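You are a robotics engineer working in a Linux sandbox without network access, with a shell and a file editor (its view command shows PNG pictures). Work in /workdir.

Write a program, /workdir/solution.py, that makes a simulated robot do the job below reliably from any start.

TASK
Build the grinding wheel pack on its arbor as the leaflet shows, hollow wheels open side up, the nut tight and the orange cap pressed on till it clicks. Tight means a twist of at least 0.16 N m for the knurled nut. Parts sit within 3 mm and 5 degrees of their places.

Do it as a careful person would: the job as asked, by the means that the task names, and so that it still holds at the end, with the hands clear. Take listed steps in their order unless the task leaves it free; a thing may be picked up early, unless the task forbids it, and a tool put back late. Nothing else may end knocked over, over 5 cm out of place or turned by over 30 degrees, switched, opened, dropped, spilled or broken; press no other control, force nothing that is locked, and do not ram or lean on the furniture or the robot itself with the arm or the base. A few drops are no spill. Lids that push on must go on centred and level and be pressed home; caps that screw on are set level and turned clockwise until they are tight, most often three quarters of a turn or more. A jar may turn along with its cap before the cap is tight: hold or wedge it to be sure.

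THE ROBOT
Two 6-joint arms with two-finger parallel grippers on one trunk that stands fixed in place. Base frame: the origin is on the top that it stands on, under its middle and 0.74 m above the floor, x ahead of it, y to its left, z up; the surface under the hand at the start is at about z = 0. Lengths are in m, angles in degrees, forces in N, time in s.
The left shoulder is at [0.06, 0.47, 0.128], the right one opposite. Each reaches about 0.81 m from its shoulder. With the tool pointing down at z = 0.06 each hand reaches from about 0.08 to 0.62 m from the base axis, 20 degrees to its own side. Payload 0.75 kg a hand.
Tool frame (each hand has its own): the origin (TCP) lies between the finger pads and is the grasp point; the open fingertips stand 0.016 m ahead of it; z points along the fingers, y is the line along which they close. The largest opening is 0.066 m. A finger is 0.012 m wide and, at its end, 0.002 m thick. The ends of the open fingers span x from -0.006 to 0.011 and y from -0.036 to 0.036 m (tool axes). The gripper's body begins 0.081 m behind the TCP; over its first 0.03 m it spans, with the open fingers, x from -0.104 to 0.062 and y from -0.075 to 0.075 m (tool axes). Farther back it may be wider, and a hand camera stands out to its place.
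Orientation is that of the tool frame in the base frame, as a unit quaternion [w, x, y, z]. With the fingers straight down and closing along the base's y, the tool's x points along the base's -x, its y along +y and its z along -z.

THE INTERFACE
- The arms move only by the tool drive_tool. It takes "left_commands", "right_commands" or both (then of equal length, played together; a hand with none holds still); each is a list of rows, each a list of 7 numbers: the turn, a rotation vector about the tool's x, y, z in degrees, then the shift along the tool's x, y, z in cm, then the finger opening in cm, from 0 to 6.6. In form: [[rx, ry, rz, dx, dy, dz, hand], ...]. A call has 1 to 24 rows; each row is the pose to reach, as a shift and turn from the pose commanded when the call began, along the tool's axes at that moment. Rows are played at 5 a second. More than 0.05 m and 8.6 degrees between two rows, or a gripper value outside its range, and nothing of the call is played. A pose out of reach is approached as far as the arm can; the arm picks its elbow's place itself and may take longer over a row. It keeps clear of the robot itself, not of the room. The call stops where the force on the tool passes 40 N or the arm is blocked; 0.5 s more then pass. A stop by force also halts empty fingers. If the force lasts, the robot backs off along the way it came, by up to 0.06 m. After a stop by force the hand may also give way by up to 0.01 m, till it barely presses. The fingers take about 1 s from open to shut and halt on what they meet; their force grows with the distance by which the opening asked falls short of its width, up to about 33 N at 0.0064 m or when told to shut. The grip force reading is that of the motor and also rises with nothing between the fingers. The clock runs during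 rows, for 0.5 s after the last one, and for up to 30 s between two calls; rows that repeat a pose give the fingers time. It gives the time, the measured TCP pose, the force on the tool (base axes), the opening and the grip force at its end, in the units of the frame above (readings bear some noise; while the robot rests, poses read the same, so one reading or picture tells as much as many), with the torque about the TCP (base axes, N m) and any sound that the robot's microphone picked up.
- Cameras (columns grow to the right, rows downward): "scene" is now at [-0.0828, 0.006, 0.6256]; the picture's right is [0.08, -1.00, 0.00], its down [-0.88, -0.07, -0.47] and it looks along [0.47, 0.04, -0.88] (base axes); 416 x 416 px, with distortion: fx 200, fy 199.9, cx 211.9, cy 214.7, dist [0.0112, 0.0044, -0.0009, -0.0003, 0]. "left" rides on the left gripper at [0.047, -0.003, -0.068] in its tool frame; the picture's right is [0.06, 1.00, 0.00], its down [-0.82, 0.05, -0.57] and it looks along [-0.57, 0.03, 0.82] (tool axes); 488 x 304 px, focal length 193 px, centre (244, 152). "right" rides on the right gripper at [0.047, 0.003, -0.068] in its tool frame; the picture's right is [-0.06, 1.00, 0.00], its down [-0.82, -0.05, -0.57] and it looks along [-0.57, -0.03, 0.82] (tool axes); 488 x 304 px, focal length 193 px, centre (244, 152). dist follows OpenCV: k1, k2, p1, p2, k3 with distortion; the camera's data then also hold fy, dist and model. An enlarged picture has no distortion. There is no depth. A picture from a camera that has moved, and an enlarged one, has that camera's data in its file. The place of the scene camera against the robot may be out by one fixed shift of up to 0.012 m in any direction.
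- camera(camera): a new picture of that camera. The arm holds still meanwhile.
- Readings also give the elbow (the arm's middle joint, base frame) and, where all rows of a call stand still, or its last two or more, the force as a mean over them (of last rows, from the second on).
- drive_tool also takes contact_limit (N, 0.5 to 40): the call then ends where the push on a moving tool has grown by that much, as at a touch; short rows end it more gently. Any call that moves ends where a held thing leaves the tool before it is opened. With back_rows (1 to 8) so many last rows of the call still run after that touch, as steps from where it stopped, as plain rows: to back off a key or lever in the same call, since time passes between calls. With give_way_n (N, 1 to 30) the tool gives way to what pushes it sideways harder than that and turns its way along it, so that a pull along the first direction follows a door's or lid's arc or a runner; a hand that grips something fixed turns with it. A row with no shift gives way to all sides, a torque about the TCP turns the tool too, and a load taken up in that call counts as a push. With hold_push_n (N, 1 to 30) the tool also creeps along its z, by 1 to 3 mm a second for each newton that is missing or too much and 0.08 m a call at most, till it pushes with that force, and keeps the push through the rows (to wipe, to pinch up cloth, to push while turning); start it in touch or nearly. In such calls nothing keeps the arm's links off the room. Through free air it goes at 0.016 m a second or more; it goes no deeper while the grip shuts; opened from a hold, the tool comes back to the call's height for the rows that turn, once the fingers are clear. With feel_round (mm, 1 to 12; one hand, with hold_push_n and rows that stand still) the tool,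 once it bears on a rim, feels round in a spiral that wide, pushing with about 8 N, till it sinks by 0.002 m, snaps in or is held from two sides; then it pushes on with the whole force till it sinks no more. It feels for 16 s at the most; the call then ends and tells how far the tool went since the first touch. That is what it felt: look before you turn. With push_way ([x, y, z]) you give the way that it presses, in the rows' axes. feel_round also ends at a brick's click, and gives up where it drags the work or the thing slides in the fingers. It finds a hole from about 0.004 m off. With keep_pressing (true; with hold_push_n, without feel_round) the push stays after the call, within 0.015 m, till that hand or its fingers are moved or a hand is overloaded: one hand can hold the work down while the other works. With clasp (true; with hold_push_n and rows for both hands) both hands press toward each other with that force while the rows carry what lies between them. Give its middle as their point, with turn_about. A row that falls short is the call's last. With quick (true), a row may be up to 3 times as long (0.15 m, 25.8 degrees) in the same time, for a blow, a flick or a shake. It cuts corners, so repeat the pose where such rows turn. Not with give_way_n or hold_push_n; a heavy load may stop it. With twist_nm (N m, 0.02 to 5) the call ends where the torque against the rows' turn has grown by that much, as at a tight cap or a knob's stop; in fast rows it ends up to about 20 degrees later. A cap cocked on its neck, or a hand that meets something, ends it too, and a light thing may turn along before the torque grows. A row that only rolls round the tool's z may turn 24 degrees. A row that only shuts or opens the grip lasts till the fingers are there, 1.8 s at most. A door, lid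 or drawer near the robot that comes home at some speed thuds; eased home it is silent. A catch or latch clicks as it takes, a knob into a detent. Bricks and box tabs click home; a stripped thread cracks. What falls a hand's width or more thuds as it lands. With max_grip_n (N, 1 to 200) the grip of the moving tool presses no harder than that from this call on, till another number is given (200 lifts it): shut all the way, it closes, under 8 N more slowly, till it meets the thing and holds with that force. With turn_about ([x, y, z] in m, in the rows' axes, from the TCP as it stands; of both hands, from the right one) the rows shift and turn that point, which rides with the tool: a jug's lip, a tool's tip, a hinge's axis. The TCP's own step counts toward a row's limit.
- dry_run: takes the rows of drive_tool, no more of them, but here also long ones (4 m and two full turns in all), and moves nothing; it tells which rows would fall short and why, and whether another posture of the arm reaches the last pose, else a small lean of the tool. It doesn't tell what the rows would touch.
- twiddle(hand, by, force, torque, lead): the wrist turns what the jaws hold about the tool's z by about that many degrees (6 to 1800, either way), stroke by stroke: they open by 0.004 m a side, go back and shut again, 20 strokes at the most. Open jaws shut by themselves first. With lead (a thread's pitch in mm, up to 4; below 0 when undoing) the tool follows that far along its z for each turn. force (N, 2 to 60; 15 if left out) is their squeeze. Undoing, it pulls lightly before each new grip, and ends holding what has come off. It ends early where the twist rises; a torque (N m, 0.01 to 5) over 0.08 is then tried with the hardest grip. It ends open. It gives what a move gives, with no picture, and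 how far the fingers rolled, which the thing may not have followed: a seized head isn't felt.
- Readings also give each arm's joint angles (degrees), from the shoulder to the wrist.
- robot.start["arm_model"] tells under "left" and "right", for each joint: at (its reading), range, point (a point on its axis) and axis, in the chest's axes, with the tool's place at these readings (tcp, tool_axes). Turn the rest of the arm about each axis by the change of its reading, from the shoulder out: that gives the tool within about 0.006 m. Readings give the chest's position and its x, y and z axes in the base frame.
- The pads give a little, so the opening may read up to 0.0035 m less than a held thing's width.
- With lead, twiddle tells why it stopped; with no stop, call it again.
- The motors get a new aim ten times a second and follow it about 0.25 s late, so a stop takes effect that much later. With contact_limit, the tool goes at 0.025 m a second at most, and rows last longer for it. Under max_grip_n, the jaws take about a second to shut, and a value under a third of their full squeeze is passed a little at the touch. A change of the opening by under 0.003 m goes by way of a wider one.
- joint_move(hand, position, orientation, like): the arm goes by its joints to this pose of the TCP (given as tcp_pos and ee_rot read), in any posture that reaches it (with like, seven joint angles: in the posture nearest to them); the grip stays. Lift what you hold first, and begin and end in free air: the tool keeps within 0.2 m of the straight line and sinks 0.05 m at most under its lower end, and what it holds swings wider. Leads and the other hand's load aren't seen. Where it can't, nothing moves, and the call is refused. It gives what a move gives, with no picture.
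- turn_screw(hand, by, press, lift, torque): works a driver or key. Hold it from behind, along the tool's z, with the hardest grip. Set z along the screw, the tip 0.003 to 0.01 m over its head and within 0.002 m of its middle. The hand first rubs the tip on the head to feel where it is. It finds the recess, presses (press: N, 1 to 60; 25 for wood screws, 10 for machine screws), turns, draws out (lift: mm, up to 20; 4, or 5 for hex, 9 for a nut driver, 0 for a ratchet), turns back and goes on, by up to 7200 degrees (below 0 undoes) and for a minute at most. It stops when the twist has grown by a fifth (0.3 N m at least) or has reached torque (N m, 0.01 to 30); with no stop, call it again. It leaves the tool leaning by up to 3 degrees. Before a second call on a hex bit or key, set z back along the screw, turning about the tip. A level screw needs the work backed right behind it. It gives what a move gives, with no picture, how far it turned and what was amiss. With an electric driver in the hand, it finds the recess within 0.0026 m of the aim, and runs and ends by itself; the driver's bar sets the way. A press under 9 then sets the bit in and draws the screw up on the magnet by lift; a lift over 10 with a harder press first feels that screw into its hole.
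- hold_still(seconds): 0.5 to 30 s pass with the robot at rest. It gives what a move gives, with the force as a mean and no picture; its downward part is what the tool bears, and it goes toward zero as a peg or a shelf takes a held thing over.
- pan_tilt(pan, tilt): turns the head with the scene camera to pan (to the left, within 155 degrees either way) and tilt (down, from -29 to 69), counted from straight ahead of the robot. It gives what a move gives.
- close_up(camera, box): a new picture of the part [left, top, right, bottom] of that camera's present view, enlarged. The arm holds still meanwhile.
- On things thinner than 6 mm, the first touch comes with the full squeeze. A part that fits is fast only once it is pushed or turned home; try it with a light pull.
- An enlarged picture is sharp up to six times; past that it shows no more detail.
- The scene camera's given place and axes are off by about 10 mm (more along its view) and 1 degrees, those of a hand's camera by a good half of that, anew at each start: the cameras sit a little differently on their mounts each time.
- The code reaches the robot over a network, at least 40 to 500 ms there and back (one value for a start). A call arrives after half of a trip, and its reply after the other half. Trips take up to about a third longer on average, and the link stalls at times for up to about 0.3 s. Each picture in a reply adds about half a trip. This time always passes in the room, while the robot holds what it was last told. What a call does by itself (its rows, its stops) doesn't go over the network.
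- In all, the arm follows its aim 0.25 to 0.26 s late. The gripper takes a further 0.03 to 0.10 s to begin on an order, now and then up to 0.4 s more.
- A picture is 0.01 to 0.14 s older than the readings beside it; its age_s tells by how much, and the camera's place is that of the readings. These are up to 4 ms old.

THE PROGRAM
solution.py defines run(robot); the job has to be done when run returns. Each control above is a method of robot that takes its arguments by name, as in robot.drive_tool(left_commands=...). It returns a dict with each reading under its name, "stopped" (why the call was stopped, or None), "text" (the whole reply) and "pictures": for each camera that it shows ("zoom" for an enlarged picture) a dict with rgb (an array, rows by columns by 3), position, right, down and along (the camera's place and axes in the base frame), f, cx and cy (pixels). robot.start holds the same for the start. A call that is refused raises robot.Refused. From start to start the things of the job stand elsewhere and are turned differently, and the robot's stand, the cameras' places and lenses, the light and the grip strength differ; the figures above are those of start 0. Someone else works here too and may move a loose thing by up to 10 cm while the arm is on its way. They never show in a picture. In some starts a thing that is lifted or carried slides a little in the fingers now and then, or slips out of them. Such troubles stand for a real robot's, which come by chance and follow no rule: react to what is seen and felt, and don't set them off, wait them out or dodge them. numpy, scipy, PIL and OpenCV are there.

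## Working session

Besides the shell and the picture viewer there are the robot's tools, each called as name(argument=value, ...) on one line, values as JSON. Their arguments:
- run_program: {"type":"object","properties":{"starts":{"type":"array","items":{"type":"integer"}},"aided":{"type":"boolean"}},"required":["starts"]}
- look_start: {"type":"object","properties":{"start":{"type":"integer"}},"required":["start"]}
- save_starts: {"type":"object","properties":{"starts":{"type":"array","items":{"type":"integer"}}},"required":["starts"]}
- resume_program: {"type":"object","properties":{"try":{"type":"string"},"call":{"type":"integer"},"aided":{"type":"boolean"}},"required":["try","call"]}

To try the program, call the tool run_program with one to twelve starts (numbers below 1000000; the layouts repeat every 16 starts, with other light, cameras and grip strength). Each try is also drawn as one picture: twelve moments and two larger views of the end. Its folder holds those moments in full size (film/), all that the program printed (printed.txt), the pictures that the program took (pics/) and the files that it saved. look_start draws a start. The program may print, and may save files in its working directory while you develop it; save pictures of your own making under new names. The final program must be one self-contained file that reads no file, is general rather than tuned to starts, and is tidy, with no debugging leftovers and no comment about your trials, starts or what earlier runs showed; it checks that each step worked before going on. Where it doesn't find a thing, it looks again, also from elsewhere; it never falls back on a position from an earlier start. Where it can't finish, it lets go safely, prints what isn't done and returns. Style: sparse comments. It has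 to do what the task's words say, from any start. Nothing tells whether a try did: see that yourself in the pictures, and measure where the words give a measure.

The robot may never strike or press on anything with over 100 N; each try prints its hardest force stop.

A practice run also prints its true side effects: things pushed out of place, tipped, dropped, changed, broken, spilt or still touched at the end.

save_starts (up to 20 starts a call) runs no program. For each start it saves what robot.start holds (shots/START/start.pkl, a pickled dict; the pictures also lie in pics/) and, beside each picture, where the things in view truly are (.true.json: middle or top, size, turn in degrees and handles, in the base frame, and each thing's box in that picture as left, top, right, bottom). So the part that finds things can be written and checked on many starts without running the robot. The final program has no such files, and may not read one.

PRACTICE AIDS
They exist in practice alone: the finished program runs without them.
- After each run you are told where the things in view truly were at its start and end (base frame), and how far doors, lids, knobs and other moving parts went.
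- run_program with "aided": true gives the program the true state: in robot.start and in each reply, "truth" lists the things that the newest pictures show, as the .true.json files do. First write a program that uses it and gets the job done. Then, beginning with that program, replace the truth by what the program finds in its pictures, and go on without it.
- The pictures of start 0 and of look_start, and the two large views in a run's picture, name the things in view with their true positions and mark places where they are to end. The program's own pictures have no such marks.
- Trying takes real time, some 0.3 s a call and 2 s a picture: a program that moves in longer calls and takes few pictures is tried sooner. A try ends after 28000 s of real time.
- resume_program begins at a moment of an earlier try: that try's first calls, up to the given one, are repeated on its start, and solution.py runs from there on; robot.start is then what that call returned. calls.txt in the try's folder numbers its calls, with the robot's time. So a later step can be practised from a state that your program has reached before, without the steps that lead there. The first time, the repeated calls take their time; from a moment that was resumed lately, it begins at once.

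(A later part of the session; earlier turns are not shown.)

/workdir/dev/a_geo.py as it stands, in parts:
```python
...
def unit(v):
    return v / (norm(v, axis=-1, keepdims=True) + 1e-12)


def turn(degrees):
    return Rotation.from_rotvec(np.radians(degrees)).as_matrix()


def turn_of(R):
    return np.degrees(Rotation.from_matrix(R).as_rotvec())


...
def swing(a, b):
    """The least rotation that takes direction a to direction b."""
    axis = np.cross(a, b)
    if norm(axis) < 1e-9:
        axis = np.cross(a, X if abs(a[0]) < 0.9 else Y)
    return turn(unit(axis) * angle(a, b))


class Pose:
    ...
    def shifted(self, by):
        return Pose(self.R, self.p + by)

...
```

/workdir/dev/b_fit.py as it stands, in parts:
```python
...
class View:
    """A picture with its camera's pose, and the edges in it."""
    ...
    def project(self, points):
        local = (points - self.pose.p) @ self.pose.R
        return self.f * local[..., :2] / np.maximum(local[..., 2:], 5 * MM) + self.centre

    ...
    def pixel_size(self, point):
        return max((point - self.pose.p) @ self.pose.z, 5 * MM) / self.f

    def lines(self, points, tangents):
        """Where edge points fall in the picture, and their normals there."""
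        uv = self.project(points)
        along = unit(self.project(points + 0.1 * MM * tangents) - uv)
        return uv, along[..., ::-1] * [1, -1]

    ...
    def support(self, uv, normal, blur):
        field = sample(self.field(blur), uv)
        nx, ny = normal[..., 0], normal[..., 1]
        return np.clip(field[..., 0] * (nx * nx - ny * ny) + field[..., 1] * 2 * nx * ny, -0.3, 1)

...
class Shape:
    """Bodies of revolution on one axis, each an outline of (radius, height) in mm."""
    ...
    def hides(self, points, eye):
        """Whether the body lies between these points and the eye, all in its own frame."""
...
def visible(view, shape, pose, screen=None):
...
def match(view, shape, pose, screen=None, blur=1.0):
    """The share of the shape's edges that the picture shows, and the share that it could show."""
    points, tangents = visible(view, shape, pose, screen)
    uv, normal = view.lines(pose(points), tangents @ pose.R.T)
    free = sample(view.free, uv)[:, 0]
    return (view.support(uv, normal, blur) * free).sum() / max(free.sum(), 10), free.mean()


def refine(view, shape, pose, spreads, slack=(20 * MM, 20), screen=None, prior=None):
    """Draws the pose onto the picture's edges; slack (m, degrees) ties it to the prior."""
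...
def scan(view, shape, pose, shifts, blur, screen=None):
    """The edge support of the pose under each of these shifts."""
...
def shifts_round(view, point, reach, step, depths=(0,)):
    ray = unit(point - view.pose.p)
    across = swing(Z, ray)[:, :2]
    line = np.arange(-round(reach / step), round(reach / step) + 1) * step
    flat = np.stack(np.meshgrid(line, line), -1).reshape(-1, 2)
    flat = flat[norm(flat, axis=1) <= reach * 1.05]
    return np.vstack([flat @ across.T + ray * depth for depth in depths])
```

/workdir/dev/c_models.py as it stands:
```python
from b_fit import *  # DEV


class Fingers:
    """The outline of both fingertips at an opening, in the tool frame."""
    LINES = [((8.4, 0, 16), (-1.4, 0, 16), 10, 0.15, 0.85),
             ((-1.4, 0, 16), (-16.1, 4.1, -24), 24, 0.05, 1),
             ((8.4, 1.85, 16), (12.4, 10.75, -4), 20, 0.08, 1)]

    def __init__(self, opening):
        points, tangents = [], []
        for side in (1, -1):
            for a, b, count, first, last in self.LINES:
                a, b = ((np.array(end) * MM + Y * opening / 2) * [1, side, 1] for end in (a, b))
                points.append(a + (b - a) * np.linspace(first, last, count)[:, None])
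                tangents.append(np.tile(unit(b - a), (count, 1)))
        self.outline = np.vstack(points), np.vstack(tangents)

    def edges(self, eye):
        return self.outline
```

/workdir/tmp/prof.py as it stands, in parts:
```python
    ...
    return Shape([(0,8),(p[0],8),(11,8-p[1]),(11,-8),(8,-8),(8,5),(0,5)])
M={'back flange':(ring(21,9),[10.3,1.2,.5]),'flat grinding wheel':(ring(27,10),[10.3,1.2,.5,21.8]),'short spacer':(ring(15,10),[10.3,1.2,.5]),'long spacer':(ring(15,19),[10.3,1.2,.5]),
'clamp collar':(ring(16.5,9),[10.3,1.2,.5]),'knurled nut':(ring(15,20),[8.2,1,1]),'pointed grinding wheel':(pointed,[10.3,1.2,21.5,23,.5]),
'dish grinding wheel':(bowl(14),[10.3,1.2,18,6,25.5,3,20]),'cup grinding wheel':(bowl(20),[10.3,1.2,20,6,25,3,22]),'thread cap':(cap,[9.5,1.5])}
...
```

```bash
cd /workdir && cat >> dev/c_models.py <<'EOF'


def finger_corners(opening, side):
    rings = [(16, -1.4, 8.4, 0, 1.9), (-24, -16.1, 16.4, 3, 20), (-50, -26, 20, 4, 28)]
    corners = [(x, y, z) for z, x0, x1, y0, y1 in rings for x in (x0, x1) for y in (y0, y1)]
    return (np.array(corners) * MM + Y * opening / 2) * [1, side, 1]


def ring(radius, height, bore=10.25, marks=()):
    top = [(bore, height / 2 - 1), (bore + 1, height / 2), *[(r, height / 2) for r in marks[:-1]]]
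    top += [(marks[-1], height / 2)] if marks else []
    top += [(radius, height / 2)]
    return top + [(r, -z) for r, z in top[::-1]] + top[:1]


def bowl(height, floor, base, band):
    low, high = -height / 2, height / 2
    return [(10.25, low + 1), (10.25, low + 7), (11.25, low + 8), (floor, low + 8), (24.75, high), (28, high),
            (28, high - band), (base, low), (11.25, low), (10.25, low + 1)]


class Part:
    def __init__(self, name, outline, colour, hollow=False):
        self.name, self.outline, self.colour, self.hollow = name, np.array(outline, float), colour, hollow
        self.shape = Shape(outline)
        self.radius, self.height = self.shape.radius * MM, 2 * self.shape.high * MM
        self.rise = 8 * MM if hollow else self.height


POINTED = [(10.25, 4), (11.25, 5), (21.5, 5), (23.5, 5), (28, 0), (23.5, -5), (21.5, -5), (11.25, -5), (10.25, -4),
           (10.25, 4)]
SPACER = Part("short spacer", ring(15, 10), "steel")
NUT = Part("knurled nut", ring(15, 20, 8.25), "steel")
CAP = Part("orange cap", [(0, 8), (9, 8), (11, 6), (11, -8), (8, -8), (8, 5), (0, 5)], "orange", True)
PACK = [Part("back flange", ring(21, 9), "black"),
        Part("flat wheel", ring(27, 10, marks=[21.5]), "green"),
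        SPACER,
        Part("pointed wheel", POINTED, "yellow"),
        Part("long spacer", ring(15, 19), "brass"),
        Part("dish wheel", bowl(14, 17.5, 20, 2), "blue", True),
        SPACER,
        Part("cup wheel", bowl(20, 18, 22, 3.5), "red", True),
        Part("clamp collar", ring(16.5, 9), "black"),
        NUT, CAP]
SEAT, SHOULDER, TIP = 44 * MM, 134 * MM, 168 * MM


def seat_of(step):
    return SEAT + sum(part.rise for part in PACK[:step])


class Arbor(Shape):
    """The arbor on its foot plate, with so many parts of the pack on it."""
    OUTLINE = [(0, 10), (32, 10), (32, 26), (19, 26), (19, 30.7), (22.2, 30.7), (22.2, 36), (17, 36), (17, 38.7),
               (22.2, 38.7), (22.2, 44), (10, 44), (10, 131.7), (8, 134.2), (8, 166), (6.25, 167.8), (0, 167.8)]

    def __init__(self, steps=0):
        stack = [part.outline + [0, (seat_of(i) + part.height / 2) / MM] for i, part in enumerate(PACK[:steps])]
        super().__init__(self.OUTLINE, *stack, faint=[(32, 26), (19, 26), (19, 30.7), (17, 36), (17, 38.7)])

    def edges(self, eye):
        points, tangents = [], []
        along = np.linspace(-0.92, 0.92, 24)[:, None]
        for out, way, half, length in ((X, Y, 45, 50), (-X, Y, 45, 50), (Y, X, 50, 45), (-Y, X, 50, 45)):
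            points.append(out * half + way * length * along + Z * (0.4 if eye @ out / MM > half + 3 else 8.2))
            tangents.append(way + 0 * along)
        way = np.linspace(0, 2 * np.pi, 10, endpoint=False)
        spokes = np.c_[np.cos(way), np.sin(way), 0 * way]
        for screw in ((36, 41), (36, -41), (-36, 41), (-36, -41)):
            for radius, height in ((2.15, 12.1), (4.55, 10.6)):
                points.append(spokes * radius + [*screw, height])
                tangents.append(np.cross(Z, spokes))
        points, tangents = np.vstack(points) * MM, np.vstack(tangents)
        seen = ~self.hides(points, eye)
        body = super().edges(eye)
        return np.vstack([body[0], points[seen]]), np.vstack([body[1], tangents[seen]])
EOF
python3 - <<'EOF'
import re
s=open('/workdir/dev/c_models.py').read()
s=s.replace('''    top = [(bore, height / 2 - 1), (bore + 1, height / 2), *[(r, height / 2) for r in marks[:-1]]]
    top += [(marks[-1], height / 2)] if marks else []
    top += [(radius, height / 2)]
''','''    top = [(bore, height / 2 - 1)] + [(r, height / 2) for r in (bore + 1, *marks, radius)]
''')
open('/workdir/dev/c_models.py','w').write(s)
EOF
cat > dev/dbg.py <<'EOF'
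import pickle, sys, os, time, cv2, numpy as np
np.set_printoptions(precision=1,suppress=True,linewidth=220)
class S: f=None; n=0; calls=0; t=0; robot=None; on=True
def note(*a):
    if S.f is None: S.f=open('out.txt','w') if S.robot else sys.stdout
    print(f'[{S.calls} {S.t:.0f}s]',*[round(float(x),2) if isinstance(x,(float,np.floating)) else x for x in a],file=S.f,flush=True)
def shot(name,view,*things):
    if not S.robot: return
    from b_fit import visible
    sc=2
    im=cv2.resize(view.rgb[...,::-1],None,fx=sc,fy=sc,interpolation=cv2.INTER_CUBIC)
    fr=cv2.resize(view.free,None,fx=sc,fy=sc); cs,_=cv2.findContours(np.uint8(fr<0.5),cv2.RETR_LIST,cv2.CHAIN_APPROX_SIMPLE); cv2.drawContours(im,cs,-1,(255,255,0),1)
    for t in things:
        shape,pose=t[:2]; p,tg=visible(view,shape,pose,t[2] if len(t)>2 else None); uv,n=view.lines(pose(p),tg@pose.R.T); s=view.support(uv,n,1.0)
        for (u,v),q in zip(uv,s):
            if abs(u)<5000 and abs(v)<5000: cv2.circle(im,(int((u*sc-0.5)*16),int((v*sc-0.5)*16)),16,(0,255,0) if q>0.3 else (255,0,255),-1,cv2.LINE_AA,4)
    os.makedirs('dbg',exist_ok=True); S.n+=1
    cv2.imwrite(f'dbg/{S.calls:04d}_{name.replace(" ","_")}.jpg',im,[1,85])
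def keep(name,obj):
    if not S.robot: return
    os.makedirs('keep',exist_ok=True); pickle.dump(obj,open(f'keep/{S.calls:04d}_{name.replace(" ","_")}.pkl','wb'))
class Logged:
    def __init__(s,robot):
        s.r=robot; s.start=robot.start; s.Refused=robot.Refused; s.f=open('log.pk','wb'); pickle.dump(('start',{},robot.start),s.f); S.robot=s; S.f=None; S.calls=0; s.truth=robot.start.get('truth')
    def __getattr__(s,name):
        def f(**k):
            r=getattr(s.r,name)(**k); S.calls+=1; S.t=r.get('time_s',S.t)
            if 'truth' in r: s.truth=r['truth']
            q=dict(r)
            if q.get('pictures'): q['pictures']={a:{k2:v for k2,v in b.items() if k2!='rgb'} for a,b in q['pictures'].items()}
            pickle.dump((name,k,q),s.f); s.f.flush()
            return r
        return f
def load(run):
    f=open(run+'/log.pk','rb'); out=[]
    try:
        while 1: out.append(pickle.load(f))
    except EOFError: return out
EOF
cat > dev/d_arm.py <<'EOF'
from c_models import *  # DEV
from dbg import note, shot, keep  # DEV

OPEN = 0.066


class Trouble(Exception):
    pass


def camera_pose(picture):
    axes = np.array([picture["right"], picture["down"], picture["along"]]).T
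    return Pose(Rotation.from_matrix(axes).as_matrix(), picture["position"])


def facing_down(yaw, lean=np.zeros(3)):
    return turn(lean) @ turn(Z * yaw) @ DOWN


class Arm:
    def __init__(self, robot, side, readings):
        self.robot, self.side, self.readings = robot, side, readings
        self.sign = 1 if side == "left" else -1
        self.aim = OPEN
        model, joints = robot.start["arm_model"][side], [0, 1, 3, 4, 5, 6]
        chest = Pose(np.array(robot.start["chest axes"]).T, robot.start["chest position"])
        self.rest, self.range = np.array(model["at"])[joints], np.array(model["range"])[joints]
        self.points = chest(np.array(model["point"])[joints])
        self.axes = unit(np.array(model["axis"])[joints] @ chest.R.T)
        self.rest_tool = chest @ Pose(Rotation.from_matrix(np.array(model["tool_axes"]).T).as_matrix(), model["tcp"])
        self.shoulder = self.points[1]
        self.lens = robot.start["pictures"][side]
        self.mount = self.pose.inv @ camera_pose(self.lens)

    def call(self, control, **arguments):
        reply = getattr(self.robot, control)(**arguments)
        self.readings.update(reply)
        return reply

    @property
    def pose(self):
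        w, x, y, z = self.readings[self.side + "_ee_rot"]
        return Pose(Rotation.from_quat([x, y, z, w]).as_matrix(), self.readings[self.side + "_tcp_pos"])

    @property
    def opening(self):
        return self.readings[self.side + "_opening"]

    @property
    def force(self):
        return np.array(self.readings[self.side + "_ft_force"])

    def drive(self, poses, **options):
        """Plays these poses, given in the tool's present frame, as rows."""
        rows = [[*map(float, turn_of(pose.R)), *map(float, pose.p * 100), float(self.aim * 100)] for pose in poses]
        return self.call("drive_tool", **{self.side + "_commands": rows}, **options)

    def move(self, target, step=0.03, **options):
        way = self.pose.inv @ target
        spin = turn_of(way.R)
        count = int(max(1, np.ceil(norm(way.p) / step), np.ceil(norm(spin) / 7)))
        shares = np.arange(1, count + 1) / count
        return self.drive([Pose(turn(spin * s), way.p * s) for s in shares], **options)

    def settle(self, target, across=1 * MM, along=2 * MM, tries=6):
        """Moves until the readings agree with the target."""
        for _ in range(tries):
            miss = target.inv @ self.pose
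            if norm(miss.p[:2]) < across and abs(miss.p[2]) < along and norm(turn_of(miss.R)) < 1.2:
                return True
            reply = self.move(target)
            note('  settle', (self.pose.p - target.p) / MM, turn_of(self.pose.R @ target.R.T), self.force, reply["stopped"])  # DEV
        return False

    def fingers(self, opening, **options):
        self.aim = opening
        return self.drive([Pose()] * 2, **options)

    def look(self, point, radius):
        """An enlarged picture round this point, with the fingers masked."""
        lens, tool = self.lens, self.pose
        camera = tool @ self.mount
        local = camera.inv(point)
        size = np.array(lens["rgb"].shape[1::-1])
        middle = lens["f"] * local[:2] / local[2] + [lens["cx"], lens["cy"]]
        half = size / 2 * np.clip(2 * lens["f"] * radius / local[2] / size[1], 1 / 6, 1)
        middle = np.clip(middle, half, size - half)
        box = [int(round(v)) for v in (*(middle - half), *(middle + half))]
        picture = self.call("close_up", camera=self.side, box=box)["pictures"]["zoom"]
        view = View(picture, camera_pose(picture) @ self.slip)
        for side in (1, -1):
            hull = cv2.convexHull(np.int32(view.project(tool(finger_corners(self.opening, side)))))
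            cv2.fillPoly(view.free, [hull], 0)
            cv2.polylines(view.free, [hull], True, 0, 7)
        return view

    def calibrate(self):
        """Finds how the camera truly sits, from the fingertips in its picture."""
        picture = self.call("close_up", camera=self.side, box=[104, 70, 384, 244])["pictures"]["zoom"]
        given = self.pose.inv @ camera_pose(picture)
        view, fingers = View(picture, given), Fingers(self.opening)
        light = np.clip((view.image.max(2) - 0.2) / 0.15, 0, 1)
        outline = View(dict(picture, rgb=np.uint8(np.dstack([light] * 3) * 200 + 30)), given)
        shifts = shifts_round(view, Z * 16 * MM, 20 * MM, 1.5 * MM, np.arange(-20, 21, 2) * MM)
        seen = Pose(p=shifts[scan(outline, fingers, Pose(), shifts, view.f / 96).argmax()])
        seen = refine(outline, fingers, seen, [4, 3, 2, 2], (20 * MM, 0.5))
        seen = refine(view, fingers, seen, [1.5, 1, 1, 1], (20 * MM, 2), prior=Pose())
        self.mount = seen.inv @ given
        self.slip = given.inv @ self.mount
        note('calib', self.side, seen.p / MM, match(view, fingers, seen)[0])  # DEV
        return match(view, fingers, seen)[0] > 0.6
EOF
cat > solution.py <<'EOF'
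import sys; sys.path.insert(0,'/workdir/dev')
from d_arm import *
from dbg import Logged
NAMES={'flat wheel':'flat grinding wheel','pointed wheel':'pointed grinding wheel','dish wheel':'dish grinding wheel','cup wheel':'cup grinding wheel','orange cap':'thread cap'}
def fit(view,shape,P,reach,depth,slack=(20*MM,20),screen=None):
    px=view.pixel_size(P.p); sh=shifts_round(view,P.p,reach,px*3,np.arange(-depth,depth+1,3)*MM)
    P=P.shifted(sh[scan(view,shape,P,sh,3,screen).argmax()]); return refine(view,shape,P,[4,3,3,2,2,1.5,1],slack,screen)
def aligned(R,axis): return swing(R[:,2],-axis)@R
def run(robot):
    robot=Logged(robot); rd=dict(robot.start); T=list(robot.start['truth'])
    arms={s:Arm(robot,s,rd) for s in('left','right')}
    for a in arms.values():
        a.park=Pose(facing_down(0),[0.25,a.sign*0.42,0.25]); a.move(a.park); a.calibrate()
        a.arb=Pose(turn([0,0,-2]),[0.217,-0.011,0])
    robot.camera(camera='scene'); T=list(robot.truth)
    cur=None
    for step,part in enumerate(PACK):
        t=[t for t in T if t['name']==NAMES.get(part.name,part.name)][0]; T.remove(t)
        a=arms['left' if t['centre'][1]>0 else 'right']
        if cur and cur is not a: cur.move(cur.park)
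        cur=a; note('=====',part.name,a.side)
        P=Pose(p=t['centre']); R=facing_down(0)
        a.aim=min(OPEN,2*part.radius+0.02)
        a.move(Pose(R,[*P.p[:2],0.22])); a.move(Pose(R,P.p+Z*0.09))
        v=a.look(P.p,0.06); P=fit(v,part.shape,P,0.03,15); note('far',P.p/MM,turn_of(swing(Z,P.z)),match(v,part.shape,P)); shot('far',v,(part.shape,P))
        depth={'pointed wheel':10,'knurled nut':13,'orange cap':8,'dish wheel':8}.get(part.name,min(part.height/MM-1,12))*MM
        grip=Pose(p=[0 if part is NUT else 2*MM,0,16*MM-depth+part.height/2])
        R=aligned(R,P.z)
        G=Pose(R,P.p-R@grip.p); a.move(G.shifted(Z*0.04)); a.settle(G.shifted(Z*0.022),2*MM,5*MM,2)
        v=a.look(P.p,part.radius+0.012); P=fit(v,part.shape,P,0.008,6); note('near',P.p/MM,turn_of(swing(Z,P.z)),match(v,part.shape,P)); shot('near',v,(part.shape,P))
        R=aligned(R,P.z); G=Pose(R,P.p-R@grip.p)
        a.settle(G.shifted(Z*0.012),1.5*MM,3*MM,3); a.settle(G,1.5*MM,1.5*MM,5)
        r=a.fingers(0); note('shut',a.opening/MM,rd[a.side+'_finger_force'],(a.pose.p-G.p)/MM,a.force)
        r=a.move(G.shifted(Z*0.05),0.015); note('lift',a.opening/MM,r['stopped'])
        v=a.look(a.pose(grip.p),part.radius+0.01); H=fit(v,part.shape,a.pose@Pose(DOWN,grip.p),0.008,6); held=a.pose.inv@H
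        note('held',held.p/MM,grip.p/MM,turn_of(swing(-Z,held.z)),match(v,part.shape,H)); shot('held',v,(part.shape,H))
        a.move(Pose(R,[*P.p[:2],0.23]))
        S=Arbor(step if part is not CAP else 10); R=facing_down(0)
        def over(h,dx=0):
            Rt=swing(R@held.z,a.arb.z)@R
            return Pose(Rt,a.arb(Z*(h+part.height/2))+X*dx-Rt@held.p)
        for dx in (-0.03,0):
            a.move(over(TIP+0.04,dx)); a.settle(over(TIP+0.025,dx),2*MM,4*MM,2)
            v=a.look(a.arb(Z*0.11),0.06); scr=(part.shape,a.pose@held)
            a.arb=fit(v,S,a.arb,0.025,9,screen=scr); note('arbor',a.arb.p/MM,a.arb(Z*TIP)/MM,turn_of(a.arb.R),match(v,S,a.arb,scr)); 
            H=fit(v,part.shape,a.pose@held,0.004,3); held=a.pose.inv@H; note('held',held.p/MM,turn_of(swing(-Z,held.z)),match(v,part.shape,H))
            shot('arbor',v,(S,a.arb,scr),(part.shape,H))
        a.settle(over(TIP+0.012),1*MM,4*MM,4); a.settle(over(TIP+0.004),1*MM,2*MM,3)
        goal=max(seat_of(step)+(6 if part.name=='clamp collar' else 2)*MM,TIP-0.075-held.p[2]-part.height/2) if step<9 else TIP-0.012
        h=TIP
        while h>goal:
            h=max(goal,h-0.008); r=a.move(over(h),0.004,contact_limit=12)
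            at=a.arb.inv@a.pose@held; note('down',h/MM,at.p/MM-Z*part.height/2/MM,turn_of(swing(Z,at.z)),a.force,r['stopped'])
            if r['stopped']: break
        v=a.look(a.pose(held.p),0.04); H=fit(v,part.shape,a.pose@held,0.004,3); shot('low',v,(part.shape,H)); q=a.pose.inv@H; note('held',q.p/MM,turn_of(swing(-Z,q.z)))
        if part is NUT:
            for i in range(4):
                r=a.call('twiddle',hand=a.side,by=1800,force=15,torque=0.22,lead=2); note(r['text']); at=a.arb.inv@a.pose@held; note(at.p/MM)
                shot('nut',a.look(a.arb(Z*0.15),0.04))
                if r['stopped']: break
        if part is CAP:
            r=a.drive([Pose()]*10,hold_push_n=25); note(r['text'])
        r=a.fingers(min(OPEN,2*part.radius+0.005)); note('open',r['text'][-200:])
        a.move(Pose(a.pose.R,a.pose.p+Z*(0.225-a.pose.p[2])),0.015); a.fingers(OPEN)
        v=a.look(a.arb(Z*0.11),0.06); S=Arbor(min(step+1,10)); A=fit(v,S,a.arb,0.01,3); note('after',A.p/MM,A(Z*TIP)/MM,turn_of(A.R),match(v,S,A)); shot('after',v,(S,A))
    cur.move(cur.park); robot.close_up(camera='scene',box=[170,150,280,260])
EOF
```

```text
(no output)
```

run_program(starts=[4], aided=true)

```text
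start 4: the program ran to its end; ended at 742 s after 433 calls; force stops 0; side effects: none; picture: runs/008_start4/film.png
truly, at the start (base frame, m): back flange middle [0.242, -0.157, 0.023], turned -90.0 degrees; flat grinding wheel middle [0.075, 0.114, 0.023], turned -80.0 degrees; short spacer middle [0.127, 0.285, 0.023], turned -80.0 degrees; pointed grinding wheel middle [0.141, 0.206, 0.023], turned -80.0 degrees; long spacer middle [0.349, 0.193, 0.01], turned -56.0 degrees; dish grinding wheel middle [0.254, 0.343, 0.007], turned 63.0 degrees; short spacer middle [0.323, -0.237, 0.023], turned -90.0 degrees; cup grinding wheel middle [0.093, -0.16, 0.01], turned 166.0 degrees; clamp collar middle [0.062, 0.193, 0.023], turned -80.0 degrees; knurled nut middle [0.108, -0.24, 0.01], turned -173.0 degrees; thread cap middle [0.282, -0.318, 0.018], turned 168.0 degrees; peg board middle [0.283, -0.237, 0.012], turned -90.0 degrees; wheel pack leaflet middle [0.527, 0.014, 0.133], turned -84.0 degrees; peg board middle [0.101, 0.2, 0.012], turned -80.0 degrees
truly, at the end (base frame, m): back flange middle [0.217, -0.01, 0.049], turned -88.0 degrees; flat grinding wheel middle [0.217, -0.01, 0.058], turned -119.0 degrees; pointed grinding wheel middle [0.217, -0.01, 0.078], turned -127.0 degrees; long spacer middle [0.393, 0.244, 0.01], turned -56.0 degrees; dish grinding wheel middle [0.217, -0.01, 0.09], turned 50.0 degrees; short spacer middle [0.217, -0.01, 0.096], turned -88.0 degrees; cup grinding wheel middle [0.217, -0.01, 0.111], turned 168.0 degrees; clamp collar middle [0.065, 0.204, 0.022], turned -57.0 degrees; knurled nut middle [0.217, -0.01, 0.152], turned 97.0 degrees; thread cap middle [0.217, -0.01, 0.17], turned 170.0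 degrees; peg board middle [0.281, -0.239, 0.012], turned -90.0 degrees; peg board middle [0.101, 0.202, 0.012], turned -81.0 degrees; shipping label middle [0.375, 0.755, 0.075], turned -90.0 degrees; label feeder middle [0.401, 0.755, 0.038], turned -90.0 degrees; work shorts middle [0.09, -0.752, 0.032], its own corners (two of the hem, then the upper outer ends) [[0.045, -0.744, 0.001], [0.056, -0.857, 0.001], [0.165, -0.866, 0.006], [0.185, -0.745, 0.002]], the middle of its top edge [0.122, -0.827, 0.001], 19% lying open
```

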